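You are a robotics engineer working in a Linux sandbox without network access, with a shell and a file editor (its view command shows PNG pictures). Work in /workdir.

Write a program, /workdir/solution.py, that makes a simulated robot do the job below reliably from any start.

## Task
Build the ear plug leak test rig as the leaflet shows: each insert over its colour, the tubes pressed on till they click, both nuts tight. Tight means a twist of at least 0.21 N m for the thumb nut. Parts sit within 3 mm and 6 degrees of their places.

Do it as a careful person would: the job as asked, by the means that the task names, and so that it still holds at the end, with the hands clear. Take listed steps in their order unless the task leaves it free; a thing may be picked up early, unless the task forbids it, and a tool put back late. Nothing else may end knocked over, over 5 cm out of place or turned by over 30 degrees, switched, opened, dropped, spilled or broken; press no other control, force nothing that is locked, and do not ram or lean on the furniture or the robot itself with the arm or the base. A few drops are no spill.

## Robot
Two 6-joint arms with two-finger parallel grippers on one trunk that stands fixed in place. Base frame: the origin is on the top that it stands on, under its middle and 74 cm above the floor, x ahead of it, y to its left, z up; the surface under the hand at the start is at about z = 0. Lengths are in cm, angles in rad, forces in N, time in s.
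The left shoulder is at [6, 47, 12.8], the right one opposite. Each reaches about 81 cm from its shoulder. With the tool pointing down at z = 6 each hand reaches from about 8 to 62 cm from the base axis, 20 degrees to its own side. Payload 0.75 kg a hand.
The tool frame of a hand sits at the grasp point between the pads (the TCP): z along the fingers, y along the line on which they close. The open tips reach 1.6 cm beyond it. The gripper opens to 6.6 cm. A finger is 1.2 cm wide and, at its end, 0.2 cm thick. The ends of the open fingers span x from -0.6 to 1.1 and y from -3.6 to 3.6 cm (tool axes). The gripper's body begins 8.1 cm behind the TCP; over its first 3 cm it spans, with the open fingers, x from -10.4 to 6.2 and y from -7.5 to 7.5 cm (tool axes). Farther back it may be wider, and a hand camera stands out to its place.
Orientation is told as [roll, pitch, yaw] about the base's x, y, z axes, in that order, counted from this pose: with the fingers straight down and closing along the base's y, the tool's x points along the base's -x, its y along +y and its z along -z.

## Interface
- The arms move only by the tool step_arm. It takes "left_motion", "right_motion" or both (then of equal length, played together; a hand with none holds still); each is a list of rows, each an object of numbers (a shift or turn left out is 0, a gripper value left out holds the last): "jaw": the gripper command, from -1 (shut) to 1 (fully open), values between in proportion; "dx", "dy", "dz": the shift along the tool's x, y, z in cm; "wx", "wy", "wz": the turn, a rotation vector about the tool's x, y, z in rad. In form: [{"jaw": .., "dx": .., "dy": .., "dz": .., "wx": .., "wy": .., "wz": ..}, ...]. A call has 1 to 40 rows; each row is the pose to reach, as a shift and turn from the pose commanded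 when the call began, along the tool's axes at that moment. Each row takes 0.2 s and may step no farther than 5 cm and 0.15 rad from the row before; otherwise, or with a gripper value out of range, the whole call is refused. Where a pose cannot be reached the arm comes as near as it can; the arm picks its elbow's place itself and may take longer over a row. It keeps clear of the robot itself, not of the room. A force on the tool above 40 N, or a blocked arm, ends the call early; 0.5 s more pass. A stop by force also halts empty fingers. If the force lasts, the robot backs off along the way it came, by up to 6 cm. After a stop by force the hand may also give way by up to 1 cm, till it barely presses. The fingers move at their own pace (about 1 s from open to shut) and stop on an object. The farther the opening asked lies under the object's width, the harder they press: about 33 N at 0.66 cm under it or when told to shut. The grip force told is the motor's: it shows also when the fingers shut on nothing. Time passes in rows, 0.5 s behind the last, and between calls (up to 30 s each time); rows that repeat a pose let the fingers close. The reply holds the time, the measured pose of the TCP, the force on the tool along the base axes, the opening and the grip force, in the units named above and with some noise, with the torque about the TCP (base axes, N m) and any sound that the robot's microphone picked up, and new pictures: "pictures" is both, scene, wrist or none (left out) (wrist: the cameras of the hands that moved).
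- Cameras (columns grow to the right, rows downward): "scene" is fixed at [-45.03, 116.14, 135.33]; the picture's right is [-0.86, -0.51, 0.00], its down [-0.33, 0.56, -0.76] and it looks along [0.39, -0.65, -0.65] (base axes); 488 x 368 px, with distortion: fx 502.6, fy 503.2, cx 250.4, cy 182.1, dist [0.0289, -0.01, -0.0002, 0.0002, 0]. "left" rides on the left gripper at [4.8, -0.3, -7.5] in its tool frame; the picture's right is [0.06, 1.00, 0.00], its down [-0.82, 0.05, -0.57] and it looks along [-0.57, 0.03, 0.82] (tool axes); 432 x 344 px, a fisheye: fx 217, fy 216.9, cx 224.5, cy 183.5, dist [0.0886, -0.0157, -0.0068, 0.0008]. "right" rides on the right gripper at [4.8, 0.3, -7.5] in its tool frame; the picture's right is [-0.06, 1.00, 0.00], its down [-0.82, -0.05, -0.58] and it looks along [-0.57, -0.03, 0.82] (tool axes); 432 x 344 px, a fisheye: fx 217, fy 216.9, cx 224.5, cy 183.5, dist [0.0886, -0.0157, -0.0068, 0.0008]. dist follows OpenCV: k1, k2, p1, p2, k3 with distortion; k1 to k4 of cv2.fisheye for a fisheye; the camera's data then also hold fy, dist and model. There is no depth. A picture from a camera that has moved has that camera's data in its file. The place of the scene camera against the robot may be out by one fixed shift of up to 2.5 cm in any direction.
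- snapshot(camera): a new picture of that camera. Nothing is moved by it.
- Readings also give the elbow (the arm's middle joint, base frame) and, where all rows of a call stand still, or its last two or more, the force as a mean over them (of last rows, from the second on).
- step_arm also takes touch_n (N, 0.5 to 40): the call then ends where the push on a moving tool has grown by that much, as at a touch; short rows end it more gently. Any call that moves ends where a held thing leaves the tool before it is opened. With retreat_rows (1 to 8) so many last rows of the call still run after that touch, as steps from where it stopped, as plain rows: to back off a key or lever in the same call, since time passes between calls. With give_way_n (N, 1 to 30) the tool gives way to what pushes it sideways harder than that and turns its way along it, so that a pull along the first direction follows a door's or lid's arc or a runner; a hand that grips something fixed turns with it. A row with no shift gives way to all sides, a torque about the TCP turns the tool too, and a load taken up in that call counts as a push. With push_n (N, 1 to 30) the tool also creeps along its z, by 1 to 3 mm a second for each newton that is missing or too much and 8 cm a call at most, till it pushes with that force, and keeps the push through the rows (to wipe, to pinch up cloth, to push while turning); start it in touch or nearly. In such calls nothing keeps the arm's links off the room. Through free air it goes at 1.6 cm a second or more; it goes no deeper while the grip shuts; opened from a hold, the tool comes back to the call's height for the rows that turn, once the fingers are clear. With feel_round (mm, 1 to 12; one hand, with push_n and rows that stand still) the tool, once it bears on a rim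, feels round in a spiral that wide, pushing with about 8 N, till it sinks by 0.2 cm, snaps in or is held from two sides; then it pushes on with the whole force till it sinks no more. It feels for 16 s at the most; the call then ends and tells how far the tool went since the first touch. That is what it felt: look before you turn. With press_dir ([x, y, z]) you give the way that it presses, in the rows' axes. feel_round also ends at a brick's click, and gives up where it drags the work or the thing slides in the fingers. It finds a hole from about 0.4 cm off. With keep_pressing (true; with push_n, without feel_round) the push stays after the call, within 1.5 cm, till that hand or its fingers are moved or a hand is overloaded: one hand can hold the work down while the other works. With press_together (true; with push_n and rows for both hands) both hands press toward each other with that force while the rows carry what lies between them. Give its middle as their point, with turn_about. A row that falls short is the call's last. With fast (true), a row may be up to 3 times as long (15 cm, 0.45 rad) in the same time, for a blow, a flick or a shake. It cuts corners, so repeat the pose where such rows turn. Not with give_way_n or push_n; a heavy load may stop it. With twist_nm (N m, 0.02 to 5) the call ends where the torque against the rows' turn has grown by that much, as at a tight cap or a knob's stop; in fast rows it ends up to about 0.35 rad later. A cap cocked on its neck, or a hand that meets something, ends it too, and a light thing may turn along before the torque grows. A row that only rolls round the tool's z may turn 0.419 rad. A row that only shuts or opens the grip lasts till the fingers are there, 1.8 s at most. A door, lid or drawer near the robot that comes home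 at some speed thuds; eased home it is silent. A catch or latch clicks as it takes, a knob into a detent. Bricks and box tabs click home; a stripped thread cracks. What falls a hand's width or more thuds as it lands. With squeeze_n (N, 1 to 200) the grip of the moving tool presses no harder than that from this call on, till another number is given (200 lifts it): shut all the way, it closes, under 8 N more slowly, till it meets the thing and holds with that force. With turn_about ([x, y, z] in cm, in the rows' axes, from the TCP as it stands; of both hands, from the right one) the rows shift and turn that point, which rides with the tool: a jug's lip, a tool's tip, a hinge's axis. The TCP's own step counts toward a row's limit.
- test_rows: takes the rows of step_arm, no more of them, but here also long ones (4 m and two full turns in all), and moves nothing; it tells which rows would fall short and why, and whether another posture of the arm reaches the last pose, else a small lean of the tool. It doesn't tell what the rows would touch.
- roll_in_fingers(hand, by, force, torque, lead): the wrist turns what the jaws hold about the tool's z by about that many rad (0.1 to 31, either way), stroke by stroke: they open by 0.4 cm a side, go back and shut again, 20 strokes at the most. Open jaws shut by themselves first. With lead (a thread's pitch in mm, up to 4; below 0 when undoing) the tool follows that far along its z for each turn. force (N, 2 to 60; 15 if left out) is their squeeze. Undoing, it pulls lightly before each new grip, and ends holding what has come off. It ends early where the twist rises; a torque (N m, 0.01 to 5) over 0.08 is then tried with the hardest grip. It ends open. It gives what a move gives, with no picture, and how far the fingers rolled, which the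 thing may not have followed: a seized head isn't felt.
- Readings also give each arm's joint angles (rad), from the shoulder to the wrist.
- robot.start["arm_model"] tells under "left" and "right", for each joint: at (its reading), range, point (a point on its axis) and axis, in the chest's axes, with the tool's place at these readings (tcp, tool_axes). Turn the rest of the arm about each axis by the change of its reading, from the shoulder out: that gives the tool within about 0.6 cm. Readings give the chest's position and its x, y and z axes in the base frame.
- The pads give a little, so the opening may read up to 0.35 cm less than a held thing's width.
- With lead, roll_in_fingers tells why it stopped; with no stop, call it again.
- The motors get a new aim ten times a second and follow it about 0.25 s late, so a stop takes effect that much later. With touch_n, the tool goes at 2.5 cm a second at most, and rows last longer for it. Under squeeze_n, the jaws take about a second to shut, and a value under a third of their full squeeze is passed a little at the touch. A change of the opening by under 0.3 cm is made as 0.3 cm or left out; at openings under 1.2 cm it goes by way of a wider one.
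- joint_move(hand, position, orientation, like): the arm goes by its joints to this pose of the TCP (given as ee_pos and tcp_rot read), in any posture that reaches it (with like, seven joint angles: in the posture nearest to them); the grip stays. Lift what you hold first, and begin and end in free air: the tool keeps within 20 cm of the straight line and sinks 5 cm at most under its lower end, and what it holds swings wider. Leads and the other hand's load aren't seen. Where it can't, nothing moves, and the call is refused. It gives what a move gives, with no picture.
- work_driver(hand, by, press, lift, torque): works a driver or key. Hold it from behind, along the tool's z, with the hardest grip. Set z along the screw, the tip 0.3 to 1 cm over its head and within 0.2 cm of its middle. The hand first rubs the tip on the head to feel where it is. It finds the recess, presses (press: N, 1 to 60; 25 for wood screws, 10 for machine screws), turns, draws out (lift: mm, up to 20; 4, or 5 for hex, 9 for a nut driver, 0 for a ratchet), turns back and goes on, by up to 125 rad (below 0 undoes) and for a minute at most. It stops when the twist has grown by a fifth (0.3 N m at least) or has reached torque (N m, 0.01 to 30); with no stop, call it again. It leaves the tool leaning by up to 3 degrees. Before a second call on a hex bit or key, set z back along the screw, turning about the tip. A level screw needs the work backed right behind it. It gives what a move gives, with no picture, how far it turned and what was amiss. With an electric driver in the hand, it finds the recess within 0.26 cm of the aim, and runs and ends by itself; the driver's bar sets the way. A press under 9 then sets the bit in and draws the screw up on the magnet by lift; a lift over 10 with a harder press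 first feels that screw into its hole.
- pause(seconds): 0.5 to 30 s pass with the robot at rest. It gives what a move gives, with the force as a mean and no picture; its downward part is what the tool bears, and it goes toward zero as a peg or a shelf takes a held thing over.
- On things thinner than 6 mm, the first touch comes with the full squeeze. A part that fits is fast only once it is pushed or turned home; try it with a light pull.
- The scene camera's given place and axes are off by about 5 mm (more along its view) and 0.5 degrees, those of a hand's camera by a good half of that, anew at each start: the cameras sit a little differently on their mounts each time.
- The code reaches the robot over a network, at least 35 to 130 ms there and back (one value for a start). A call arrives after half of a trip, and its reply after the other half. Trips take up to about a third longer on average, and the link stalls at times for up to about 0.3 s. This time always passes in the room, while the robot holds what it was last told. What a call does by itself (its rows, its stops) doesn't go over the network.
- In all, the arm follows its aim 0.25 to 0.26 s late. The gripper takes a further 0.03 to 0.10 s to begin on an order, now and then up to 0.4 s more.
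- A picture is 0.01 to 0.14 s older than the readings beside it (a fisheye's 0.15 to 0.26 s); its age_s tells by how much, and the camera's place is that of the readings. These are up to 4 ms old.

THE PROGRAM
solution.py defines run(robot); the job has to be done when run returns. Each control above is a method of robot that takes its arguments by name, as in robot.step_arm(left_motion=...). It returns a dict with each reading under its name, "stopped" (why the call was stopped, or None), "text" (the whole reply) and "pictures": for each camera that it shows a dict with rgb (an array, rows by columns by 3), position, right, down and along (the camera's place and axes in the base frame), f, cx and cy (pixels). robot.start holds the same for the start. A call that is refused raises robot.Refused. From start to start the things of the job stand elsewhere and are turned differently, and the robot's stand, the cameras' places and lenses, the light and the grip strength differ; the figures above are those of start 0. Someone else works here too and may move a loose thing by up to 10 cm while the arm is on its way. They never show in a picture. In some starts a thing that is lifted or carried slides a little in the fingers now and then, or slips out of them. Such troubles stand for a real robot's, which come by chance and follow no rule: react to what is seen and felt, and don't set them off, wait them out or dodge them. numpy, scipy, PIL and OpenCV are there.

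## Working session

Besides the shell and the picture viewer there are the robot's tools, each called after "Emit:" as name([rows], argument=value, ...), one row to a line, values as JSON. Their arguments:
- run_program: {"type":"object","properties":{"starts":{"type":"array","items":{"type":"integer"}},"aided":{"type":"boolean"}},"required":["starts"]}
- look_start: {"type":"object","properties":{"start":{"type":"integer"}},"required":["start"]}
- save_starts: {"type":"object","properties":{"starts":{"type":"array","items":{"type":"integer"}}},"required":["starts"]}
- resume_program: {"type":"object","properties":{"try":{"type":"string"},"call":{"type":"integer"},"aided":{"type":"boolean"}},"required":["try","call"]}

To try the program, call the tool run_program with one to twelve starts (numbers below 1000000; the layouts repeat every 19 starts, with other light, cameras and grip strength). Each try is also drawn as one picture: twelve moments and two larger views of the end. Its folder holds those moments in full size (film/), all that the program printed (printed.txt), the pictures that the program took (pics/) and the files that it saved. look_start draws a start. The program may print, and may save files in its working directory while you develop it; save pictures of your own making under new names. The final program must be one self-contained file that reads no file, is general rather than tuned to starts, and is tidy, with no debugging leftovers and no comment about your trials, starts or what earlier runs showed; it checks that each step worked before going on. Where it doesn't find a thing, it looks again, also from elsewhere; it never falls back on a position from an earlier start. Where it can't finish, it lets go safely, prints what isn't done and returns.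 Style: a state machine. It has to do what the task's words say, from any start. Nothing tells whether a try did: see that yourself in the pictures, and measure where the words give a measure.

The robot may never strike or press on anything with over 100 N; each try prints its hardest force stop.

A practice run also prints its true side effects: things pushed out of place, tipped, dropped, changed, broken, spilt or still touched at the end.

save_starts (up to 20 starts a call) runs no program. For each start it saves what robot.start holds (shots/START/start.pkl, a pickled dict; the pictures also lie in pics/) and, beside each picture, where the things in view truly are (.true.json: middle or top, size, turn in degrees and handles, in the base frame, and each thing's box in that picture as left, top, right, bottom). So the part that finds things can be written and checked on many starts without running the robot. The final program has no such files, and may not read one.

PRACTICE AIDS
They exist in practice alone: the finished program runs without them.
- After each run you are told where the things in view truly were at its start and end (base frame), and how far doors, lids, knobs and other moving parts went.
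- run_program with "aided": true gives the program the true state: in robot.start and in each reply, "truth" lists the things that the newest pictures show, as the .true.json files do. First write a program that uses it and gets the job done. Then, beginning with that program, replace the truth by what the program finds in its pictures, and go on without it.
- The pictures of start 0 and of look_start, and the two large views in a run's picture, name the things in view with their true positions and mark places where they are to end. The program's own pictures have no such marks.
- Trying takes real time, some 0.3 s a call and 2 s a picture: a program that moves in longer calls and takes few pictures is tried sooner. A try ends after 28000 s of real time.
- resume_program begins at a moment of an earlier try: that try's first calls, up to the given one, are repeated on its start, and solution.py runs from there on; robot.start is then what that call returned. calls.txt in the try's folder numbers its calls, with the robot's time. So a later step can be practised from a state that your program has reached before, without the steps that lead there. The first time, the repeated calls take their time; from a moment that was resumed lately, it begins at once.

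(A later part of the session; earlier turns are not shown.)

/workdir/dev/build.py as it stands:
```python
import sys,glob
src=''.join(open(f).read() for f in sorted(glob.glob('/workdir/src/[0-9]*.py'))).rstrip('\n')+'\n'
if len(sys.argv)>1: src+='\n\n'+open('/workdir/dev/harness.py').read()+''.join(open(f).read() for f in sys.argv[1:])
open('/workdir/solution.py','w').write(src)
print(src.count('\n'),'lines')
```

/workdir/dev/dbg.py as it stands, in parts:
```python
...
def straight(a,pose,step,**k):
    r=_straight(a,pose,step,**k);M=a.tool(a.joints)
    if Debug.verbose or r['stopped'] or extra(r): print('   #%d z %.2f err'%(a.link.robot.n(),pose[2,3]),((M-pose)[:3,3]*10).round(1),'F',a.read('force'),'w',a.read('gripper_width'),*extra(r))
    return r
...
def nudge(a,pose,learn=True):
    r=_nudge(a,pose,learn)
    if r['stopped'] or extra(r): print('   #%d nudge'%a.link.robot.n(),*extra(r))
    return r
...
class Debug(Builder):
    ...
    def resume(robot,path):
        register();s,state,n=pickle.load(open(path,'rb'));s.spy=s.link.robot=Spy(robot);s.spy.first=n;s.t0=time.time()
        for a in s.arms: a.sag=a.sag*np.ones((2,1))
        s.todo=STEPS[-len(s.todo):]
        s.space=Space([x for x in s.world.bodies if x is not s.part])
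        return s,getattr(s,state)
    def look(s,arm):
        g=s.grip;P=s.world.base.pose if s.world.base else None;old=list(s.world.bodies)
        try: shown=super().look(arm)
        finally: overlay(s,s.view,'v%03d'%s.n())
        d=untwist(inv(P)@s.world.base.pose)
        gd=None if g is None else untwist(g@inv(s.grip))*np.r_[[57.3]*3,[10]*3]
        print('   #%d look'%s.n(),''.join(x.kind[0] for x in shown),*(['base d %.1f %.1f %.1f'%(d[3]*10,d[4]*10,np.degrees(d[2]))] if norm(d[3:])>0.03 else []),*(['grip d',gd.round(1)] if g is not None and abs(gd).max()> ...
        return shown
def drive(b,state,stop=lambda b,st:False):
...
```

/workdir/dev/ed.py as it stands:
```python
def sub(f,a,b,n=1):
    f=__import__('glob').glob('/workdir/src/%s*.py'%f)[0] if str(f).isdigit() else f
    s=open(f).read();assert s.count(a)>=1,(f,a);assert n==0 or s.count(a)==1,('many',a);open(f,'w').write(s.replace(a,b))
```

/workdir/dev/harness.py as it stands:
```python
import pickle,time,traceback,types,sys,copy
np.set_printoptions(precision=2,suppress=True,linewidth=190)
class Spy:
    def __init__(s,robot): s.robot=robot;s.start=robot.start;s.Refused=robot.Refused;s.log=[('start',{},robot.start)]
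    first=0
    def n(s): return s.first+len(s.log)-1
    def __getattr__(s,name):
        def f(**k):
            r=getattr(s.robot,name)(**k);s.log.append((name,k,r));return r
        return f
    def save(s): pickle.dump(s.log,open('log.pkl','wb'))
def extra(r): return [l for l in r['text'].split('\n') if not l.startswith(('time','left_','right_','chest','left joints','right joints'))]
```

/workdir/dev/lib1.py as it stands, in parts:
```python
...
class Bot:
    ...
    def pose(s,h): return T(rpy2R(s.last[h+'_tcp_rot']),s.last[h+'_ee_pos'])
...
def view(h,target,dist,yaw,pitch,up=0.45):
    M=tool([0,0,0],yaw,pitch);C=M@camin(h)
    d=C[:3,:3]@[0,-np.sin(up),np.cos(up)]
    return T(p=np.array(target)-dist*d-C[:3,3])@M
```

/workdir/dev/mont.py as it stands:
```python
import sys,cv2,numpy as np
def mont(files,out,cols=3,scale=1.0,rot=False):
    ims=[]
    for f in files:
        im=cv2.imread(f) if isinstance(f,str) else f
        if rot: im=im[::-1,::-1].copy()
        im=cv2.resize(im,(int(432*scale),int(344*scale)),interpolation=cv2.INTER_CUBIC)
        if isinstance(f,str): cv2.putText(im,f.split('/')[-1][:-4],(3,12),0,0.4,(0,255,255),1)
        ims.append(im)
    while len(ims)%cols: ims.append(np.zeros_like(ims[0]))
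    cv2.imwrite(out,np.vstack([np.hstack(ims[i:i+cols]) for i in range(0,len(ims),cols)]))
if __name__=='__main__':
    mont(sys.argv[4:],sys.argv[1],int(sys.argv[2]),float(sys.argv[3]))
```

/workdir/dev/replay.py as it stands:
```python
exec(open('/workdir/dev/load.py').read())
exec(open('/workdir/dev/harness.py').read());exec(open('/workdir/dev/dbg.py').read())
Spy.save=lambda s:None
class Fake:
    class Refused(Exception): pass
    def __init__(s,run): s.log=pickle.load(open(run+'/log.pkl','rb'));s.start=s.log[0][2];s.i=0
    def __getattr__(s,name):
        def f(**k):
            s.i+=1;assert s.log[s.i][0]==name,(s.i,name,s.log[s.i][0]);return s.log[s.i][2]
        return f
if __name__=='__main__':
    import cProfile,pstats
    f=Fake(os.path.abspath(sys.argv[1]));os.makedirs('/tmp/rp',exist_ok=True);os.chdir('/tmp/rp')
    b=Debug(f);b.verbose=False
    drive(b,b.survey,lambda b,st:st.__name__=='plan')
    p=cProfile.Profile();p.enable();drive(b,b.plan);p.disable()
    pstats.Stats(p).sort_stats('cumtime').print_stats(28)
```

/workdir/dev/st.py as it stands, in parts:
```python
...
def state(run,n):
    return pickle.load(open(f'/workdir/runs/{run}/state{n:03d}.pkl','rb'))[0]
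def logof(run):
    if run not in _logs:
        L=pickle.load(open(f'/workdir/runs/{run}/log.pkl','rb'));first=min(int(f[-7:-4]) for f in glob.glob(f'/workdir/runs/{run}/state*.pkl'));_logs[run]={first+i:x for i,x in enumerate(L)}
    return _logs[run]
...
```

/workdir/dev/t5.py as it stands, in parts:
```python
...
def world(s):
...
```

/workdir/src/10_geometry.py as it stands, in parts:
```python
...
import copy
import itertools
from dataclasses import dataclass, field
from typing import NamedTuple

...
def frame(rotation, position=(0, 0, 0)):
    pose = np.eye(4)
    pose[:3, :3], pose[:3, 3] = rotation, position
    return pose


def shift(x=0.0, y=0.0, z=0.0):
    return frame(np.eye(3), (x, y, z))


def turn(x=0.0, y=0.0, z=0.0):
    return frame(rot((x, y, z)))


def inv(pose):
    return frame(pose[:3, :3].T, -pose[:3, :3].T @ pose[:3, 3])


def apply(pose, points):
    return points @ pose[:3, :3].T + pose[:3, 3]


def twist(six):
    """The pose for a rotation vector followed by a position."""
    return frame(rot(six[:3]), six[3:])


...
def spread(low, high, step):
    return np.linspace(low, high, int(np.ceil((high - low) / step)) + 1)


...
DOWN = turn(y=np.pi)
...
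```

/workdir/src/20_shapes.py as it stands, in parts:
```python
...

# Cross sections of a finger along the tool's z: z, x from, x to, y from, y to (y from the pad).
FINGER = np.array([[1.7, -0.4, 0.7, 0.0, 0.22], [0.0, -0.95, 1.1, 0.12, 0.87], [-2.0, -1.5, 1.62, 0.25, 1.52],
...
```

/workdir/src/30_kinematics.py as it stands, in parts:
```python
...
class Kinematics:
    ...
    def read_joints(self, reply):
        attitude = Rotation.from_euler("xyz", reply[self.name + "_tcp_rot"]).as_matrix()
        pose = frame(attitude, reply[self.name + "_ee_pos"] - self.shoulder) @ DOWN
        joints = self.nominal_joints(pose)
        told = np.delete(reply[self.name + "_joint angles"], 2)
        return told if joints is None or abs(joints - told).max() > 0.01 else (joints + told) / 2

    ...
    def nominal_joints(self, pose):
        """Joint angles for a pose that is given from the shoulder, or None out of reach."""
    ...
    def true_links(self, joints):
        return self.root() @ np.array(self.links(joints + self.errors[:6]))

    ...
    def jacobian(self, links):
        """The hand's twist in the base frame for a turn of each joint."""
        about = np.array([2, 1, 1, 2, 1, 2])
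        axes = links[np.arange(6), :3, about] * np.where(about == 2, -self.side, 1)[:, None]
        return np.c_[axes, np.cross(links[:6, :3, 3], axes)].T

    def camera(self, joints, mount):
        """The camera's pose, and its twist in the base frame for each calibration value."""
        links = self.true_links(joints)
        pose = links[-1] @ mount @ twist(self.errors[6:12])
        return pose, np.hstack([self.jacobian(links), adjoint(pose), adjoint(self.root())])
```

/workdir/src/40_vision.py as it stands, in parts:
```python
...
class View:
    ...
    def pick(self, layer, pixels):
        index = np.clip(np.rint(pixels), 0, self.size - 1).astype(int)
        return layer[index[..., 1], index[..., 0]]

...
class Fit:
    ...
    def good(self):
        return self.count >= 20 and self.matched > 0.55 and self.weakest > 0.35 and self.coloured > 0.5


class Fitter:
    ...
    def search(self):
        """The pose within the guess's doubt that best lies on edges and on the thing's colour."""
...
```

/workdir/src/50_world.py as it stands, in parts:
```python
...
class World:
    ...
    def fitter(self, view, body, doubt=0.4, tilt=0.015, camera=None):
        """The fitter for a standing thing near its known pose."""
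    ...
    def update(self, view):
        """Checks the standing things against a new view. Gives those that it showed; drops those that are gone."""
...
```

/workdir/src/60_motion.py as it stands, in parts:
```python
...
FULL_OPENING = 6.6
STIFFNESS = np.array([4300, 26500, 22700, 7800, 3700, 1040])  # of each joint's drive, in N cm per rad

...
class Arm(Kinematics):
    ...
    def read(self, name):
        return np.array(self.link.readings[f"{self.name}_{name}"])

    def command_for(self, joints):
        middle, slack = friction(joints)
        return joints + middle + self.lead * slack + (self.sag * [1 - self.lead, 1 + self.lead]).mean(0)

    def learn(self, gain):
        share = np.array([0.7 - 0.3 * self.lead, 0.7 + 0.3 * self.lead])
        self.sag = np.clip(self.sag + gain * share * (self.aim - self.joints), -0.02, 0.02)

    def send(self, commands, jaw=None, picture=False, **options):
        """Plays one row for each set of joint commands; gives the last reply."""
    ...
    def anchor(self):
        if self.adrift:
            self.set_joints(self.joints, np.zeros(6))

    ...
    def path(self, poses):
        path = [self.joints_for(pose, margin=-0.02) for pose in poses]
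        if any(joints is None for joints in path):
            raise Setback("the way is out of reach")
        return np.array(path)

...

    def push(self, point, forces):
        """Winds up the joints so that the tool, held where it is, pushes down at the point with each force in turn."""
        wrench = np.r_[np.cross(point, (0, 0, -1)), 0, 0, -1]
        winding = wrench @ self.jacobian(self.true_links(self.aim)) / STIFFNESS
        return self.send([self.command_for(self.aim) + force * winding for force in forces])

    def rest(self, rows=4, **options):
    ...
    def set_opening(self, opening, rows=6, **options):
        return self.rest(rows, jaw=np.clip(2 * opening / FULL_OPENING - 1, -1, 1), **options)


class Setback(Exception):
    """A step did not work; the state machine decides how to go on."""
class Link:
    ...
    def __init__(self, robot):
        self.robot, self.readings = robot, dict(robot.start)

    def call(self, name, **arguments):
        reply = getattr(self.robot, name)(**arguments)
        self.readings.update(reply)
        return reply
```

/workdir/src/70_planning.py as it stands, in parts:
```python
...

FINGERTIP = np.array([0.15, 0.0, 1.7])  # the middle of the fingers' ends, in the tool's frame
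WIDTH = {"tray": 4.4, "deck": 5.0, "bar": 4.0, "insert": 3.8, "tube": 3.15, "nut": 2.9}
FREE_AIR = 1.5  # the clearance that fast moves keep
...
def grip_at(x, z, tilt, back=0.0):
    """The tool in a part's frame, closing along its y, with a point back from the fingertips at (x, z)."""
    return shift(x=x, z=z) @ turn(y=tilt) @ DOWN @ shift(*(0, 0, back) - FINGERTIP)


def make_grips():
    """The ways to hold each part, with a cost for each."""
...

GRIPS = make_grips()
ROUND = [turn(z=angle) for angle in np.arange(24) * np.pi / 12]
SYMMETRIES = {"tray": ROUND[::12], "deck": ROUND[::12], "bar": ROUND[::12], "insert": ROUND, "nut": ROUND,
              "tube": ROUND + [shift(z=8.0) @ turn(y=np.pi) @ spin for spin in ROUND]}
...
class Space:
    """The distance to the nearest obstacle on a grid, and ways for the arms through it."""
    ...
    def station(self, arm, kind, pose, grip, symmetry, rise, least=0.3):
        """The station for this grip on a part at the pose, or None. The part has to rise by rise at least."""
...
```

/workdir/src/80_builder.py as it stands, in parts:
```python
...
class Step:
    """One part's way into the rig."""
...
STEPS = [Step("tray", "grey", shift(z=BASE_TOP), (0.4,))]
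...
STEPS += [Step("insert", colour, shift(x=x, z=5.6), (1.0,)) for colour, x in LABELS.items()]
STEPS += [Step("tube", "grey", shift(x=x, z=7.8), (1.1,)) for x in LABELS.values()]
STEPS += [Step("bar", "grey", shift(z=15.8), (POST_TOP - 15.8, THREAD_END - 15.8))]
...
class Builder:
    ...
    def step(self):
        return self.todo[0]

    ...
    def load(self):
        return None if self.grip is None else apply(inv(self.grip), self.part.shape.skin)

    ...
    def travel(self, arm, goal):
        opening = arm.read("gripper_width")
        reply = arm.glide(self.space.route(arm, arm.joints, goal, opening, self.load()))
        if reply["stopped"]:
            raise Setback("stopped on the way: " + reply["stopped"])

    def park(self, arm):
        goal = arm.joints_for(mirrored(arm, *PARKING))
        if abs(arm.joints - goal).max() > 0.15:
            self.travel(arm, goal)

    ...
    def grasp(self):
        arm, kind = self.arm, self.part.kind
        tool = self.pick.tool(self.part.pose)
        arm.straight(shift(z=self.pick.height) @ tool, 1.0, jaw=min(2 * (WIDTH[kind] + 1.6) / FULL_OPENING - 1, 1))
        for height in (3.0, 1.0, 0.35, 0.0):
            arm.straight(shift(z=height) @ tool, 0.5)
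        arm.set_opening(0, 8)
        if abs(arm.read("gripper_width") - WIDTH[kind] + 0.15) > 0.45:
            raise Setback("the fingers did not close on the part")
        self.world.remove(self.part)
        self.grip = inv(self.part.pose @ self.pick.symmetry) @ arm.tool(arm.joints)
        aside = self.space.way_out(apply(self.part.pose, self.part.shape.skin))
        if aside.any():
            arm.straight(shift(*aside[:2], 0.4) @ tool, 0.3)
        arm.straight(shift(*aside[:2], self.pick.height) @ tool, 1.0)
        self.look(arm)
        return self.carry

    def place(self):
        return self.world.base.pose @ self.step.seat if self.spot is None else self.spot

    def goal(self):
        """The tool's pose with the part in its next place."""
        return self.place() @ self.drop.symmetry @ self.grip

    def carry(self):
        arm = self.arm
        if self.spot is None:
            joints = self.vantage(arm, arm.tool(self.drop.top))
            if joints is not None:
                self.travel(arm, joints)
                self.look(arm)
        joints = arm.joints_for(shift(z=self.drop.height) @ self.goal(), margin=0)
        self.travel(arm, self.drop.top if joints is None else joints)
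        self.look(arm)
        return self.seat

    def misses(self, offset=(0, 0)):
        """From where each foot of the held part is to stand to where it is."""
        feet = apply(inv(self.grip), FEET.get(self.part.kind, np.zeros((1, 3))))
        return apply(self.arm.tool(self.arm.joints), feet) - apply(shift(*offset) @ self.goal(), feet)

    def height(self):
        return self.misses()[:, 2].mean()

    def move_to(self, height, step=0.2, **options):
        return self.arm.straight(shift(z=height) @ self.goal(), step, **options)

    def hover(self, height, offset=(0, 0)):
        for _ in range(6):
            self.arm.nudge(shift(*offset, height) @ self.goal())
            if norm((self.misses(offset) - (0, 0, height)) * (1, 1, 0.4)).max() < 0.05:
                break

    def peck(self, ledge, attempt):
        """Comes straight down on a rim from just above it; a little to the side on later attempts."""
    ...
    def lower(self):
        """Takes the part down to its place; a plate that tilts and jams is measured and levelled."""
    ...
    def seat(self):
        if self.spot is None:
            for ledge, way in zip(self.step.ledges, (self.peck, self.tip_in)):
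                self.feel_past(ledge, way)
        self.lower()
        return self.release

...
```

Emit:
resume_program(try="026_start19", call=234)

```text
start 19: the program ran to its end; ended at 654 s after 15 calls; force stops 0; side effects: none; picture: runs/027_start19/film.png
truly, at the start (base frame, cm): leak rig base middle [32.3, -1.0, 9.5], turned -80.0 degrees; drip tray middle [17.8, 3.5, 1.3], turned -78.0 degrees; deck plate middle [35.0, 16.0, 0.5], turned 0.0 degrees; canal insert middle [6.1, -7.5, 2.2], turned -169.0 degrees; canal insert middle [27.0, -17.4, 2.2], turned -14.0 degrees; canal insert middle [36.4, 26.8, 2.2], turned -58.0 degrees; clamp bar middle [41.6, -35.2, 0.6], turned 74.0 degrees; water tube middle [45.5, 7.4, 1.5], turned 37.0 degrees; water tube middle [45.1, -2.0, 1.5], turned -97.0 degrees; water tube middle [17.5, -37.2, 1.5], turned 165.0 degrees; thumb nut middle [29.2, 24.5, 0.8], turned 117.0 degrees; thumb nut middle [12.8, 17.3, 0.8], turned -146.0 degrees; teal swim shirt middle [33.3, 62.0, 3.0], its own corners (two of the hem, then the upper outer ends) [[25.6, 64.1, 0.2], [32.2, 59.1, 0.5], [32.1, 53.4, 0.1], [27.8, 70.9, 0.1]], the middle of its top edge [43.2, 59.5, 0.9], 18% lying open
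truly, at the end (base frame, cm): leak rig base middle [32.3, -1.0, 9.5], turned -80.0 degrees; drip tray middle [32.2, -1.1, 2.9], turned -80.0 degrees; deck plate middle [32.3, -1.1, 6.1], turned 100.0 degrees; canal insert middle [31.3, 4.1, 7.8], turned 165.0 degrees; canal insert middle [32.3, -1.1, 7.8], turned -2.0 degrees; canal insert middle [33.1, -6.2, 7.8], turned -99.0 degrees; clamp bar middle [41.6, -35.2, 0.6], turned 74.0 degrees; water tube middle [45.5, 7.4, 1.5], turned 37.0 degrees; water tube middle [45.1, -2.0, 1.5], turned -97.0 degrees; water tube middle [31.3, 4.1, 11.8], turned -137.0 degrees; thumb nut middle [29.2, 24.5, 0.8], turned 117.0 degrees; thumb nut middle [12.8, 17.3, 0.8], turned -146.0 degrees; leak rig leaflet middle [60.4, -4.0, 13.3], turned -90.0 degrees; teal swim shirt middle [33.3, 62.0, 3.0], its own corners (two of the hem, then the upper outer ends) [[25.6, 64.1, 0.2], [32.2, 59.1, 0.5], [32.1, 53.4, 0.1], [27.8, 70.9, 0.1]], the middle of its top edge [43.2, 59.5, 0.9], 18% lying open
10 [-0.05  0.05  0.21] [ 5.83  0.84 19.22] [ 5.8  1.  19.3] 3.08 []
20 [-0.06  0.03  0.16] [ 2.14 -1.3  25.76] [ 2.4 -0.1 26.4] 3.08 []
26 [-0.01  0.04  0.04] [ 4.32 -1.19 31.79] [ 3.8 -0.3 31.9] 3.08 ['heard: snap']
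30 [-0.02 -0.02 -0.15] [ 4.27  2.09 32.71] [ 5.2  2.8 33.4] 3.08 []
34 [-0.06 -0.03 -0.41] [ 3.61  3.77 33.18] [ 4.   3.5 32.5] 3.08 []
38 [-0.04 -0.06 -0.74] [ 3.09  3.82 33.53] [ 3.6  3.3 32.7] 3.08 []
42 [-0.04 -0.16 -1.21] [-1.32  1.19 32.22] [-1.9  1.  32.3] 3.08 []
46 [ 0.08 -0.32 -1.88] [ 0.28  4.6  32.48] [-1.1  2.2 31.9] 3.08 []
50 [ 0.08 -0.42 -2.47] [ 1.94  6.77 32.72] [ 1.3  5.8 32.7] 3.08 []
   #246 look b grip d [-0.6 -2.1 -0.1  2.4 -0.   6.3] miss [[-0.26, -2.28, -1.19]] Fz -4.9
   #249 look n
```

```bash
cd /workdir
python - <<'EOF'
exec(open('dev/ed.py').read())
sub(60,'''        self.robot, self.readings = robot, dict(robot.start)
''','''        self.robot, self.readings = robot, dict(robot.start)
        self.clicked = False
''')
sub(60,'''        self.readings.update(reply)
''','''        self.readings.update(reply)
        self.clicked |= bool(re.search(r"heard:.*(snap|click)", reply["text"]))
''')
sub(10,'import itertools\n','import itertools\nimport re\n')
sub(60,'''    def push(self, point, forces):
        """Winds up the joints so that the tool, held where it is, pushes down at the point with each force in turn."""
        wrench = np.r_[np.cross(point, (0, 0, -1)), 0, 0, -1]
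        winding = wrench @ self.jacobian(self.true_links(self.aim)) / STIFFNESS
        return self.send([self.command_for(self.aim) + force * winding for force in forces])
''','''    def push(self, forces):
        """Winds up the joints so that the fingertips, held where they are, push down with each force in turn."""
        links = self.true_links(self.aim)
        wrench = np.r_[np.cross(apply(links[-1], FINGERTIP), (0, 0, -1)), 0, 0, -1]
        winding = wrench @ self.jacobian(links) / STIFFNESS
        return self.send([self.command_for(self.aim) + force * winding for force in forces])
''')
sub(70,'''FINGERTIP = np.array([0.15, 0.0, 1.7])  # the middle of the fingers' ends, in the tool's frame
''','')
sub(20,'''# Cross sections of a finger''','''FINGERTIP = np.array([0.15, 0.0, 1.7])  # the middle of the fingers' ends, in the tool's frame
# Cross sections of a finger''')
sub(70,'''GRIPS = make_grips()
''','''GRIPS = make_grips()
IN_MOUTH = [(6 * abs(tilt), grip_at(0, 7.4, tilt)) for tilt in np.radians([0, -8, 8, -16, 16, -24, 24])]
''')
sub(80,'''        self.look(arm)
        if self.spot is None:
            self.todo.pop(0)
        self.space = Space(self.world.bodies)
        return self.plan if self.todo else None
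''','''        self.look(arm)
        self.space = Space(self.world.bodies)
        if self.spot is not None:
            return self.plan
        return {"tube": self.press, "nut": self.tighten}.get(self.step.kind, self.advance)

    def advance(self):
        self.todo.pop(0)
        return self.plan if self.todo else None

    def take_station(self, grips, rise):
        """Brings the better arm over the part that stands on the rig."""
        space = Space([body for body in self.world.bodies if body is not self.part])
        stations = space.stations(self.arms, self.part.kind, self.part.pose, rise, grips).values()
        if not stations:
            raise Setback("no arm reaches the part on the rig")
        last = self.arm
        self.pick = min(stations, key=lambda station: station.cost + 0.3 * (station.arm is not last))
        if self.arm is not last:
            self.park(last)
        self.travel(self.arm, self.pick.top)

    def press(self):
        """Sets the fingertips into the tube's mouth and pushes, harder and harder, till it clicks."""
        if self.link.clicked:
            return self.advance
        self.take_station(IN_MOUTH, 3.0)
        arm = self.arm
        arm.set_opening(1.3)
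        self.look(arm)
        tool = self.pick.tool(self.part.pose)
        for height in (2.0, 1.2, 1.0):
            arm.straight(shift(z=height) @ tool, 0.5)
        arm.straight(tool, 0.15, learn=False)
        for force in range(8, 60, 4):
            reply = arm.push([force - 4, force - 2, force, force])
            print(force, (arm.tool(arm.joints) - tool)[:3, 3], arm.read("force"), arm.read("gripper_width"), extra(reply))
            if self.link.clicked or reply["stopped"]:
                break
        if not arm.adrift:
            arm.push(spread(0, force, 5)[::-1])
        arm.anchor()
        arm.set_opening(0.3)
        arm.straight(shift(z=self.pick.height) @ tool, 0.8)
        if not self.link.clicked:
            raise Setback("the tube does not click")
        self.part.seat = self.part.seat @ shift(z=self.step.seat[2, 3] - self.part.seat[2, 3])
        return self.advance

    def tighten(self):
        return None
''')
sub(80,'''        arm.set_opening(0, 8)
        if abs''','''        arm.set_opening(0, 8)
        self.link.clicked = False
        if abs''')
sub(80,'''Step("tube", "grey", shift(x=x, z=7.8), (1.1,))''','''Step("tube", "grey", shift(x=x, z=8.0), (0.9,))''')
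sub(80,'''        self.part.seat = self.part.seat @ shift(z=self.step.seat[2, 3] - self.part.seat[2, 3])
''','''        self.part.seat = shift(z=-0.2) @ self.part.seat
''')
sub('dev/dbg.py','''        s.todo=STEPS[-len(s.todo):]
''','''        s.todo=STEPS[-len(s.todo):];s.link.__dict__.setdefault('clicked',False)
''')
EOF
cat > dev/e4.py <<'EOF'
def run(robot):
    b,st=Debug.resume(robot,'/workdir/runs/026_start19/state234.pkl');Debug.verbose=False
    b.lower()
    drive(b,b.release,lambda b,st:b.step.kind=='nut' and st.__name__=='plan')
EOF
python dev/build.py dev/dbg.py dev/e4.py
```

```text
1559 lines
```

Emit:
resume_program(try="026_start19", call=234)

```text
start 19: the program ran to its end; ended at 686 s after 25 calls; force stops 1, the hardest at 40 N; side effects: none; picture: runs/028_start19/film.png
truly, at the start (base frame, cm): leak rig base middle [32.3, -1.0, 9.5], turned -80.0 degrees; drip tray middle [17.8, 3.5, 1.3], turned -78.0 degrees; deck plate middle [35.0, 16.0, 0.5], turned 0.0 degrees; canal insert middle [6.1, -7.5, 2.2], turned -169.0 degrees; canal insert middle [27.0, -17.4, 2.2], turned -14.0 degrees; canal insert middle [36.4, 26.8, 2.2], turned -58.0 degrees; clamp bar middle [41.6, -35.2, 0.6], turned 74.0 degrees; water tube middle [45.5, 7.4, 1.5], turned 37.0 degrees; water tube middle [45.1, -2.0, 1.5], turned -97.0 degrees; water tube middle [17.5, -37.2, 1.5], turned 165.0 degrees; thumb nut middle [29.2, 24.5, 0.8], turned 117.0 degrees; thumb nut middle [12.8, 17.3, 0.8], turned -146.0 degrees; teal swim shirt middle [33.3, 62.0, 3.0], its own corners (two of the hem, then the upper outer ends) [[25.6, 64.1, 0.2], [32.2, 59.1, 0.5], [32.1, 53.4, 0.1], [27.8, 70.9, 0.1]], the middle of its top edge [43.2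, 59.5, 0.9], 18% lying open
truly, at the end (base frame, cm): leak rig base middle [32.3, -1.0, 9.5], turned -80.0 degrees; drip tray middle [32.2, -1.1, 2.9], turned -80.0 degrees; deck plate middle [32.2, -1.0, 6.1], turned 100.0 degrees; canal insert middle [31.3, 4.1, 7.8], turned 162.0 degrees; canal insert middle [32.3, -1.0, 7.8], turned -2.0 degrees; canal insert middle [33.1, -6.1, 7.8], turned -98.0 degrees; clamp bar middle [41.6, -35.2, 0.6], turned 74.0 degrees; water tube middle [45.5, 7.4, 1.5], turned 37.0 degrees; water tube middle [45.1, -2.0, 1.5], turned -97.0 degrees; water tube middle [31.2, 4.1, 11.9], turned -141.0 degrees; thumb nut middle [29.2, 24.5, 0.8], turned 117.0 degrees; thumb nut middle [12.8, 17.3, 0.8], turned -146.0 degrees; leak rig leaflet middle [60.4, -4.0, 13.3], turned -90.0 degrees
#235 t629/4 release tube at x = -5.2
   #238 look nn
#238 t635/9 press tube at x = -5.2
   #242 look blt
8 [-0.19  0.08 -0.17] [ 5.4 -9.1  6.5] 1.25 []
12 [-0.2   0.09 -0.15] [ 5.4 -7.3  9. ] 1.25 []
16 [-0.28  0.14 -0.16] [0.  1.2 4.4] 1.25 []
20 [-0.29  0.14 -0.17] [ 0.9 -0.5  7.7] 1.25 []
24 [-0.31  0.17 -0.18] [ 5.1 -7.6 17.5] 1.25 []
28 [-0.38  0.22 -0.21] [ 4.1 -4.1 19.5] 1.25 []
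32 [-0.41  0.25 -0.22] [ 3.  -4.1 20.9] 1.22 []
36 [-0.42  0.27 -0.27] [ 5.3 -9.8 29.1] 1.22 []
40 [-0.45  0.31 -0.28] [ 2.4 -3.8 30.2] 1.22 []
44 [-0.44  0.33 -0.24] [0.2 0.1 5.9] 1.22 ['stops so far: 1, the hardest at 40 N', 'stopped in row 4 (left hand): the force on the tool passed its limit at 40 N (the readings are from after the stop); the commanded pose is now the measured one']
   #259 z 20.10 err [-1.1 -0.5 -0.3] F [-6.1  9.7 -4.2] w 0.23 stops so far: 1, the hardest at 40 N
Traceback (most recent call last):
  File "solution.py", line 1552, in drive
    st=state;state=state()
                   ~~~~~^^
  File "solution.py", line 1474, in press
    raise Setback("the tube does not click")
<run_path>.Setback: the tube does not click
```

```bash
cd /workdir && cat > dev/t10.py <<'EOF'
exec(open('/workdir/dev/st.py').read())
R='028_start19';L=logof(R);b=state(R,238);arm=b.arms[0]
for n in range(239,260):
    r=L[n][2];T=arm.tool(arm.read_joints(r));print(n,L[n][0],apply(T,FINGERTIP),T[:3,2],T[:3,1].round(2),r['left_force'],r['left_torque'],r['left_gripper_width'],r['left_grasp_force'])
print(arm.read_joints(r), b.part.pose[:3,3])
EOF
python dev/t10.py; cd runs/028_start19; ls film; python ../../dev/mont.py ../../dev/m.png 2 1.3 v238.jpg v242.jpg film/10*.png film/11*.png
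```

```text
239 step_arm [29.63 44.08 26.72] [ 0.01 -0.   -1.  ] [-0.  1. -0.] [0.8, 0.7, 0.5] [0.0, 0.01, -0.02] 5.43 0.0
240 step_arm [29.62 44.08 26.73] [ 0.01 -0.   -1.  ] [-0.  1. -0.] [0.2, 0.1, 0.0] [0.0, 0.01, -0.01] 5.43 0.0
241 step_arm [31.43  3.83 18.53] [-0.   -0.01 -1.  ] [ 0.9   0.43 -0.  ] [-2.1, 5.6, -2.0] [-0.01, 0.04, -0.02] 5.43 0.2
242 step_arm [31.44  3.92 18.53] [ 0. -0. -1.] [ 0.9   0.43 -0.  ] [1.5, -1.4, -0.5] [-0.19, -0.07, -0.03] 1.33 0.1
243 step_arm [31.44  3.93 18.54] [ 0. -0. -1.] [ 0.9   0.43 -0.  ] [0.4, -2.5, 0.2] [-0.16, -0.06, -0.03] 1.33 0.1
244 step_arm [31.52  4.19 17.59] [ 0.  0. -1.] [0.9  0.43 0.  ] [5.8, -11.0, 2.6] [0.18, 0.08, 0.02] 1.33 0.0
245 step_arm [31.41  4.09 16.74] [ 0.   -0.01 -1.  ] [ 0.91  0.42 -0.  ] [4.3, -7.0, 3.0] [0.19, 0.09, 0.04] 1.33 0.0
246 step_arm [31.55  4.08 16.42] [-0.  0. -1.] [0.9  0.43 0.  ] [-0.1, 0.4, 1.8] [0.12, 0.09, 0.02] 1.33 0.1
247 step_arm [31.42  4.11 15.48] [ 0. -0. -1.] [0.9  0.43 0.  ] [6.3, -10.1, 3.0] [0.16, 0.06, 0.0] 1.33 0.0
248 step_arm [31.3   4.17 15.22] [-0.  0. -1.] [ 0.9   0.43 -0.  ] [5.4, -9.1, 6.5] [0.18, 0.01, 0.0] 1.25 0.1
249 step_arm [31.3   4.18 15.24] [-0.  0. -1.] [ 0.9   0.43 -0.  ] [5.4, -7.3, 9.0] [0.09, 0.15, -0.01] 1.25 0.1
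250 step_arm [31.21  4.24 15.23] [-0.    0.01 -1.  ] [ 0.9   0.43 -0.  ] [0.0, 1.2, 4.4] [-0.18, -0.08, -0.01] 1.25 0.0
251 step_arm [31.21  4.24 15.22] [-0.    0.01 -1.  ] [ 0.9   0.43 -0.  ] [0.9, -0.5, 7.7] [-0.16, -0.07, -0.01] 1.25 0.1
252 step_arm [31.18  4.27 15.21] [-0.    0.01 -1.  ] [ 0.9   0.43 -0.  ] [5.1, -7.6, 17.5] [0.11, 0.06, 0.02] 1.25 0.1
253 step_arm [31.11  4.32 15.18] [-0.  0. -1.] [ 0.9   0.43 -0.  ] [4.1, -4.1, 19.5] [-0.15, -0.13, 0.01] 1.25 0.1
254 step_arm [31.08  4.35 15.17] [-0.    0.01 -1.  ] [ 0.9   0.43 -0.  ] [3.0, -4.1, 20.9] [-0.12, -0.05, 0.02] 1.22 0.0
255 step_arm [31.07  4.37 15.12] [-0.01  0.01 -1.  ] [ 0.9   0.43 -0.  ] [5.3, -9.8, 29.1] [0.03, 0.17, -0.01] 1.22 0.0
256 step_arm [31.04  4.41 15.11] [-0.01  0.01 -1.  ] [ 0.9   0.43 -0.  ] [2.4, -3.8, 30.2] [-0.2, -0.01, -0.01] 1.22 0.0
257 step_arm [31.05  4.43 15.15] [-0.01  0.01 -1.  ] [ 0.9   0.43 -0.  ] [0.2, 0.1, 5.9] [0.04, 0.15, -0.01] 1.22 0.2
258 joint_move [31.06  4.43 15.23] [-0.    0.01 -1.  ] [ 0.9   0.43 -0.  ] [-2.2, 2.8, -1.1] [-0.23, -0.09, -0.01] 1.22 0.1
259 step_arm [31.03  4.41 15.18] [-0.    0.01 -1.  ] [ 0.9   0.43 -0.  ] [3.2, -6.0, 3.2] [0.19, 0.02, 0.0] 0.23 0.2
[ 1.06  0.5   1.04 -0.05  1.59 -0.08] [31.5   4.09  8.  ]
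00_625s.png
01_625s.png
02_625s.png
03_660s.png
04_660s.png
05_660s.png
06_660s.png
07_660s.png
08_660s.png
09_686s.png
10_686s.png
11_686s.png
```

View /workdir/dev/m.png

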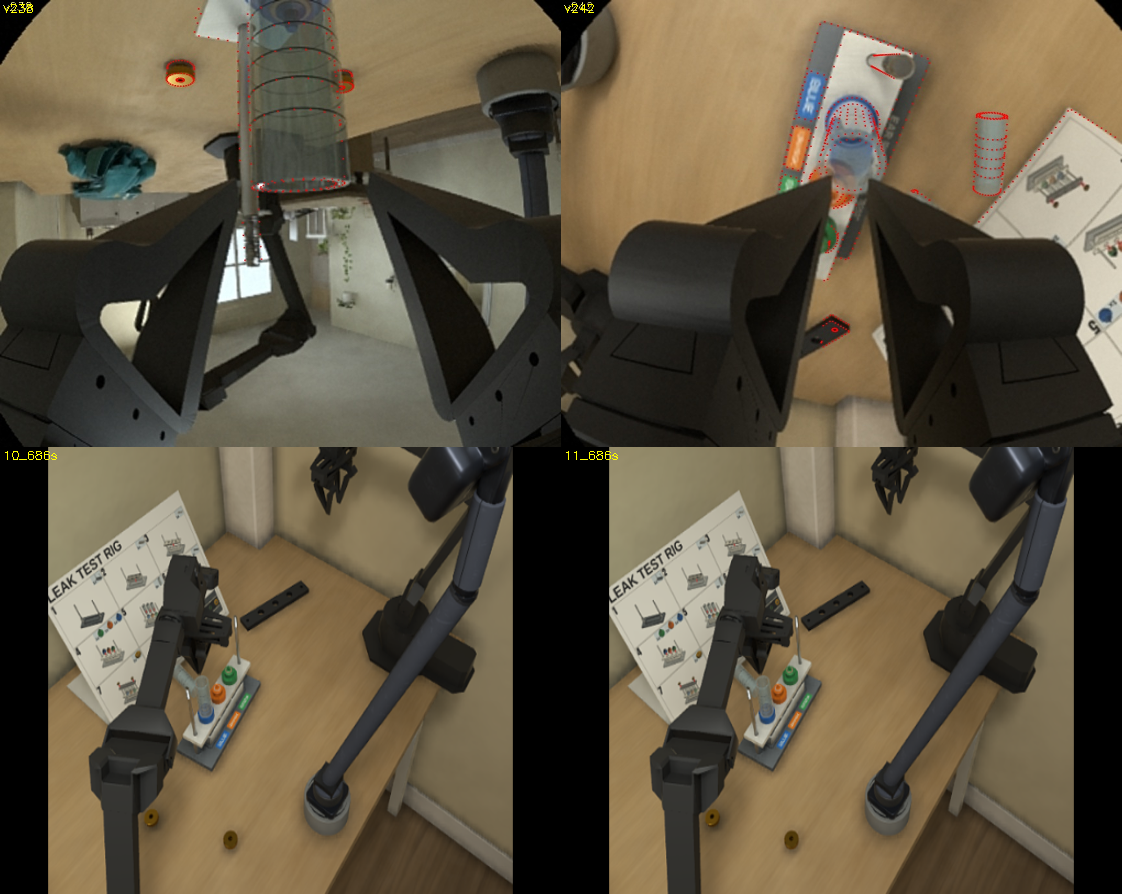

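```bash
cd /workdir && cat > dev/t10.py <<'EOF'
exec(open('/workdir/dev/st.py').read())
def cmds(L,arm,n0,C):
    out={}
    for n in sorted(L):
        if n<=n0: continue
        name,k,r=L[n]
        if name=='joint_move' and k['hand']==arm.name: C=frame(Rotation.from_euler('xyz',k['orientation']).as_matrix(),k['position'])@DOWN
        elif arm.name+'_motion' in k:
            w=k[arm.name+'_motion'][-1];C=C@twist(np.array([w[x] for x in('wx','wy','wz','dx','dy','dz')]))
        if r['stopped']: break
        out[n]=C
    return out
for R,n0,ai,ns in(('028_start19',238,0,range(241,257)),('027_start19',234,1,range(235,245))):
    L=logof(R) if R[:3]=='028' else {234+i:x for i,x in enumerate(pickle.load(open('runs/'+R+'/log.pkl','rb')))}
    b=state(R if R[:3]=='028' else '026_start19',n0);arm=b.arms[ai];Cs=cmds(L,arm,n0,arm.command)
    for n in ns:
        r=L[n][2];q=arm.read_joints(r);e=arm.nominal_joints(inv(shift(*arm.shoulder))@Cs[n])-q
        J=arm.jacobian(arm.true_links(q));p=arm.tool(q)[:3,3];F=np.array(r[arm.name+'_force']);tau=np.r_[100*np.array(r[arm.name+'_torque'])+np.cross(p,F),F]@J
        print(n,'e',(e*1000).round(),'tau',-tau.round(),'F',F,r.get(arm.name+'_mean force'))
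    print(np.r_[np.cross(p,(0,0,-1)),0,0,-1]@J)
EOF
python dev/t10.py
```

```text
241 e [ 2. -9. -6. -4. -4. -5.] tau [  48.  -59. -151.   16. -119.    2.] F [-2.1  5.6 -2. ] None
242 e [ -1. -32.   4.  -2.  -2.   2.] tau [ 26. -20.  35.   7.  59.   3.] F [ 1.5 -1.4 -0.5] [1.53, -2.14, -0.04]
243 e [ -1. -32.   4.  -2.  -2.   2.] tau [-49.  10.  59. -22.  64.   3.] F [ 0.4 -2.5  0.2] [0.9, -1.59, -0.11]
244 e [ -1. -50.   6.  -1.  -9.  -1.] tau [-28.  32. 264. -10. 228.  -2.] F [  5.8 -11.    2.6] None
245 e [  2. -28.  -4.   1.   2.   0.] tau [ 13.  84. 214.   5. 144.  -4.] F [ 4.3 -7.   3. ] None
246 e [-0. -7. -7. -1. -1.  7.] tau [  8.  77.  32.   1. -23.  -2.] F [-0.1  0.4  1.8] None
247 e [  2. -45.  -0.   2.  -4.  -1.] tau [ 17.  83. 297.   9. 221.   0.] F [  6.3 -10.1   3. ] None
248 e [  1. -28.  -2.   1.   3.  -2.] tau [  5. 267. 381.   9. 195.  -0.] F [ 5.4 -9.1  6.5] None
249 e [  1. -19.   1.   2.   4.  -3.] tau [ 51. 398. 427.  11. 165.   1.] F [ 5.4 -7.3  9. ] None
250 e [  1. -11.   6.   2.   1.   1.] tau [ 31. 243. 131.  10.  -2.   1.] F [0.  1.2 4.4] None
251 e [ 1. -3. 10.  2.  1.  1.] tau [ 28. 398. 264.   8.  34.   1.] F [ 0.9 -0.5  7.7] None
252 e [ 1.  4. 15.  2. -1.  1.] tau [ 37. 823. 685.  11. 167.  -2.] F [ 5.1 -7.6 17.5] None
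253 e [ 1. 17. 10.  2.  5. -0.] tau [ 82. 967. 710.  33. 129.  -1.] F [ 4.1 -4.1 19.5] None
254 e [ 2. 24. 16.  1.  3.  0.] tau [  36. 1032.  734.    8.  111.   -2.] F [ 3.  -4.1 20.9] None
255 e [ 2. 33. 18.  1.  5.  0.] tau [  -8. 1392. 1073.  -22.  206.    1.] F [ 5.3 -9.8 29.1] None
256 e [ 2. 42. 20.  1.  6. -1.] tau [  18. 1500. 1005.   -7.  102.    1.] F [ 2.4 -3.8 30.2] None
[ 0.37 49.65 29.82 -0.02 -0.18  0.  ]
235 e [ 6. -4. -0.  1. -4.  2.] tau [204. 341. 267. -84.  60.   1.] F [4.9 1.2 6.4] None
236 e [  6.  19.   7. -27.  -5.   1.] tau [ 250. 1040.  666. -291.   28.   -5.] F [ 5.8  1.  19.3] [5.83, 0.84, 19.22]
237 e [  5.  40.  19. -48. -12.  -2.] tau [ 104. 1429.  826. -410.  -59.   -6.] F [ 2.4 -0.1 26.4] [2.14, -1.3, 25.76]
238 e [  5.  53.  22. -61. -10.   1.] tau [ 175. 1733. 1014. -508.  -63.   -5.] F [ 3.8 -0.3 31.9] [4.32, -1.19, 31.79]
239 e [  5.  60.  24. -68. -11.   3.] tau [ 171. 1823. 1128. -563.   -5.    0.] F [ 5.2  2.8 33.4] [4.27, 2.09, 32.71]
240 e [  3.  69.  21. -76.  -7.   7.] tau [  96. 1774. 1095. -574.  -17.   -4.] F [ 4.   3.5 32.5] [3.61, 3.77, 33.18]
241 e [  1.  77.  21. -78.  -2.   7.] tau [  81. 1791. 1098. -571.  -25.   -1.] F [ 3.6  3.3 32.7] [3.09, 3.82, 33.53]
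242 e [  1.  79.  25. -82.  -4.  10.] tau [-130. 1776.  986. -564. -128.    4.] F [-1.9  1.  32.3] [-1.32, 1.19, 32.22]
243 e [ -0.  80.  27. -78.   1.   9.] tau [-114. 1771. 1014. -565.  -91.   12.] F [-1.1  2.2 31.9] [0.28, 4.6, 32.48]
244 e [  0.  80.  29. -85.  -1.  16.] tau [ -84. 1826. 1123. -603.  -19.   15.] F [ 1.3  5.8 32.7] [1.94, 6.77, 32.72]
[ -0.34  54.66  30.27 -15.69  -3.6    0.  ]
```

```bash
cd /workdir && python - <<'EOF'
exec(open('dev/ed.py').read())
sub(60,'[4300, 26500, 22700, 7800, 3700, 1040]','[4300, 21000, 42000, 7000, 3700, 1040]')
sub(80,'''        arm.set_opening(1.3)
        self.look(arm)
        tool = self.pick.tool(self.part.pose)
        for height in (2.0, 1.2, 1.0):
            arm.straight(shift(z=height) @ tool, 0.5)
        arm.straight(tool, 0.15, learn=False)
        for force in range(8, 60, 4):
            reply = arm.push([force - 4, force - 2, force, force])
            print(force, (arm.tool(arm.joints) - tool)[:3, 3], arm.read("force"), arm.read("gripper_width"), extra(reply))
            if self.link.clicked or reply["stopped"]:
                break
''','''        self.look(arm)
        fit = self.world.fitter(self.view, self.part, 0.15, 0.02).run()
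        aside = apply(self.view.camera() @ fit.pose, np.array([0, 0, 4.0])) - self.part.centre
        print(fit.count, fit.matched, fit.good(), aside, self.part.centre, (self.view.camera() @ fit.pose)[:3, 2])
        tool = shift(*aside[:2] * fit.good()) @ self.pick.tool(self.part.pose)
        arm.set_opening(1.3)
        arm.straight(shift(z=1.5) @ tool, 0.5)
        for height in (1.0, 1.0, 0.7, 0.4, 0.1):
            arm.nudge(shift(z=height) @ tool)
        arm.lead = np.zeros(6)
        for force in range(4, 70, 3):
            arm.aim = arm.path([shift(z=arm.tool(arm.joints)[2, 3] - tool[2, 3]) @ tool])[0]
            arm.learn(0.6)
            reply = arm.push([force - 1.5, force, force])
            print(force, (arm.tool(arm.joints) - tool)[:3, 3], arm.read("force"), arm.read("gripper_width"), extra(reply))
            if self.link.clicked or reply["stopped"]:
                break
''')
EOF
cat > dev/e4.py <<'EOF'
def run(robot):
    b,st=Debug.resume(robot,'/workdir/runs/028_start19/state238.pkl');Debug.verbose=False
    drive(b,st,lambda b,st:b.step.kind=='nut' and st.__name__=='plan')
EOF
python dev/build.py dev/dbg.py dev/e4.py
```

```text
1564 lines
```

Emit:
resume_program(try="028_start19", call=238)

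```text
start 19: the program ran to its end; ended at 777 s after 71 calls; force stops 0; side effects: none; picture: runs/029_start19/film.png
truly, at the start (base frame, cm): leak rig base middle [32.3, -1.0, 9.5], turned -80.0 degrees; drip tray middle [17.8, 3.5, 1.3], turned -78.0 degrees; deck plate middle [35.0, 16.0, 0.5], turned 0.0 degrees; canal insert middle [6.1, -7.5, 2.2], turned -169.0 degrees; canal insert middle [27.0, -17.4, 2.2], turned -14.0 degrees; canal insert middle [36.4, 26.8, 2.2], turned -58.0 degrees; clamp bar middle [41.6, -35.2, 0.6], turned 74.0 degrees; water tube middle [45.5, 7.4, 1.5], turned 37.0 degrees; water tube middle [45.1, -2.0, 1.5], turned -97.0 degrees; water tube middle [17.5, -37.2, 1.5], turned 165.0 degrees; thumb nut middle [29.2, 24.5, 0.8], turned 117.0 degrees; thumb nut middle [12.8, 17.3, 0.8], turned -146.0 degrees; teal swim shirt middle [33.3, 62.0, 3.0], its own corners (two of the hem, then the upper outer ends) [[25.6, 64.1, 0.2], [32.2, 59.1, 0.5], [32.1, 53.4, 0.1], [27.8, 70.9, 0.1]], the middle of its top edge [43.2, 59.5, 0.9], 18% lying open
truly, at the end (base frame, cm): leak rig base middle [32.3, -1.0, 9.5], turned -80.0 degrees; drip tray middle [32.1, -1.2, 2.9], turned -80.0 degrees; deck plate middle [32.3, -1.1, 6.1], turned 100.0 degrees; canal insert middle [31.4, 4.1, 7.8], turned 144.0 degrees; canal insert middle [32.3, -1.1, 7.8], turned 16.0 degrees; canal insert middle [48.5, 0.9, 1.6], turned 110.0 degrees; clamp bar middle [41.6, -35.2, 0.6], turned 74.0 degrees; water tube middle [32.3, -1.1, 11.8], turned -63.0 degrees; water tube middle [45.1, -2.2, 1.5], turned -99.0 degrees; water tube middle [31.4, 4.1, 11.8], turned -156.0 degrees; thumb nut middle [29.2, 24.5, 0.8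], turned 117.0 degrees; thumb nut middle [12.8, 17.3, 0.8], turned -146.0 degrees; leak rig leaflet middle [60.4, -4.0, 13.3], turned -90.0 degrees
#238 t635/1 press tube at x = -5.2
   #241 look bltt
151 0.5827814569536424 True [-0.18  0.19  0.36] [31.5   4.09 12.  ] [0.   0.01 1.  ]
4 [-0.13  0.09  0.68] [-4.5  9.1 -3.6] 1.33 []
7 [-0.06 -0.02  0.46] [-5.3  8.8 -3.4] 1.33 []
10 [-0.04 -0.1   0.4 ] [ 2.1 -6.2 13.9] 1.33 []
13 [-0.07 -0.07  0.36] [ 1.8 -7.2 18.5] 1.33 []
16 [-0.13 -0.08  0.37] [-0.2  0.8 14.5] 1.33 []
19 [-0.11 -0.06  0.36] [-3.   4.2 13.6] 1.33 []
22 [-0.13 -0.03  0.36] [-4.6  5.4 15.4] 1.33 []
25 [-0.16 -0.07  0.34] [-2.8  3.3 20.5] 1.33 []
28 [-0.33 -0.09  0.28] [-1.9 -1.5 25.2] 1.33 []
31 [-0.09 -0.06  0.28] [-4.2  2.2 26.8] 1.33 ['heard: snap']
#261 t680/37 advance tube at x = -5.2
#261 t680/37 plan tube at x = 0.0
    left [45.59  7.46  1.5 ] cost 1.1 2.4 tilt 58 h 5.5 6.4 
#261 t680/39 approach tube at x = 0.0
   #264 look bltt base d -0.0 -0.6 -0.6
#264 t689/44 grasp tube at x = 0.0
   #272 look blt base d 1.2 -0.0 -0.0 grip d [-0.   0.8  0.4  1.8 -1.5  1.6]
#272 t709/57 carry tube at x = 0.0
   #274 look ln miss [[-2.43, -0.52, 6.68]] Fz 0.9
   #276 look ln miss [[-1.33, 0.29, 6.41]] Fz 1.6
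#276 t722/70 seat tube at x = 0.0
   #287 look bltn base d -1.1 0.6 0.3 miss [[0.15, -1.66, 0.59]] Fz -1.6
#288 t738/93 release tube at x = 0.0
   #291 look blt
#291 t745/99 press tube at x = 0.0
   #293 look blt
152 0.6907894736842105 True [-0.02  0.23  0.38] [32.44 -1.04 12.  ] [-0.01  0.01  1.  ]
4 [-0.08  0.2   0.67] [-4.   7.8 -2.5] 1.33 []
7 [-0.07  0.17  0.57] [-5.4 11.2 -2. ] 1.33 []
10 [0.01 0.02 0.58] [-1.2  2.6  8.7] 1.33 []
13 [-0.02  0.07  0.58] [-4.1  8.   8.1] 1.33 []
16 [-0.02  0.07  0.53] [ 1.7 -5.4 22.4] 1.33 []
19 [-0.05  0.12  0.43] [ 1.8 -1.4 23.8] 1.33 ['heard: snap']
#309 t777/127 advance tube at x = 0.0
#309 t777/127 plan tube at x = 5.2
Traceback (most recent call last):
  File "solution.py", line 1558, in drive
    st=state;state=state()
                   ~~~~~^^
  File "solution.py", line 1306, in plan
    self.pick, self.drop, self.spot = self.space.relay(step.kind, picks, drops)
                                      ~~~~~~~~~~~~~~~~^^^^^^^^^^^^^^^^^^^^^^^^^
  File "solution.py", line 1089, in relay
    raise Setback("no grip reaches the part" if drops else "no grip reaches its place")
<run_path>.Setback: no grip reaches the part
```

```bash
cd /workdir/runs/029_start19; ls film v*.jpg; python ../../dev/mont.py ../../dev/m.png 4 0.9 v241.jpg v264.jpg v272.jpg v274.jpg v276.jpg v287.jpg v291.jpg v293.jpg film/0[4-9]*.png film/1*.png
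```

```text
v241.jpg
v264.jpg
v272.jpg
v274.jpg
v276.jpg
v287.jpg
v291.jpg
v293.jpg

film:
00_625s.png
01_625s.png
02_658s.png
03_658s.png
04_696s.png
05_696s.png
06_733s.png
07_733s.png
08_772s.png
09_772s.png
10_777s.png
11_777s.png
```

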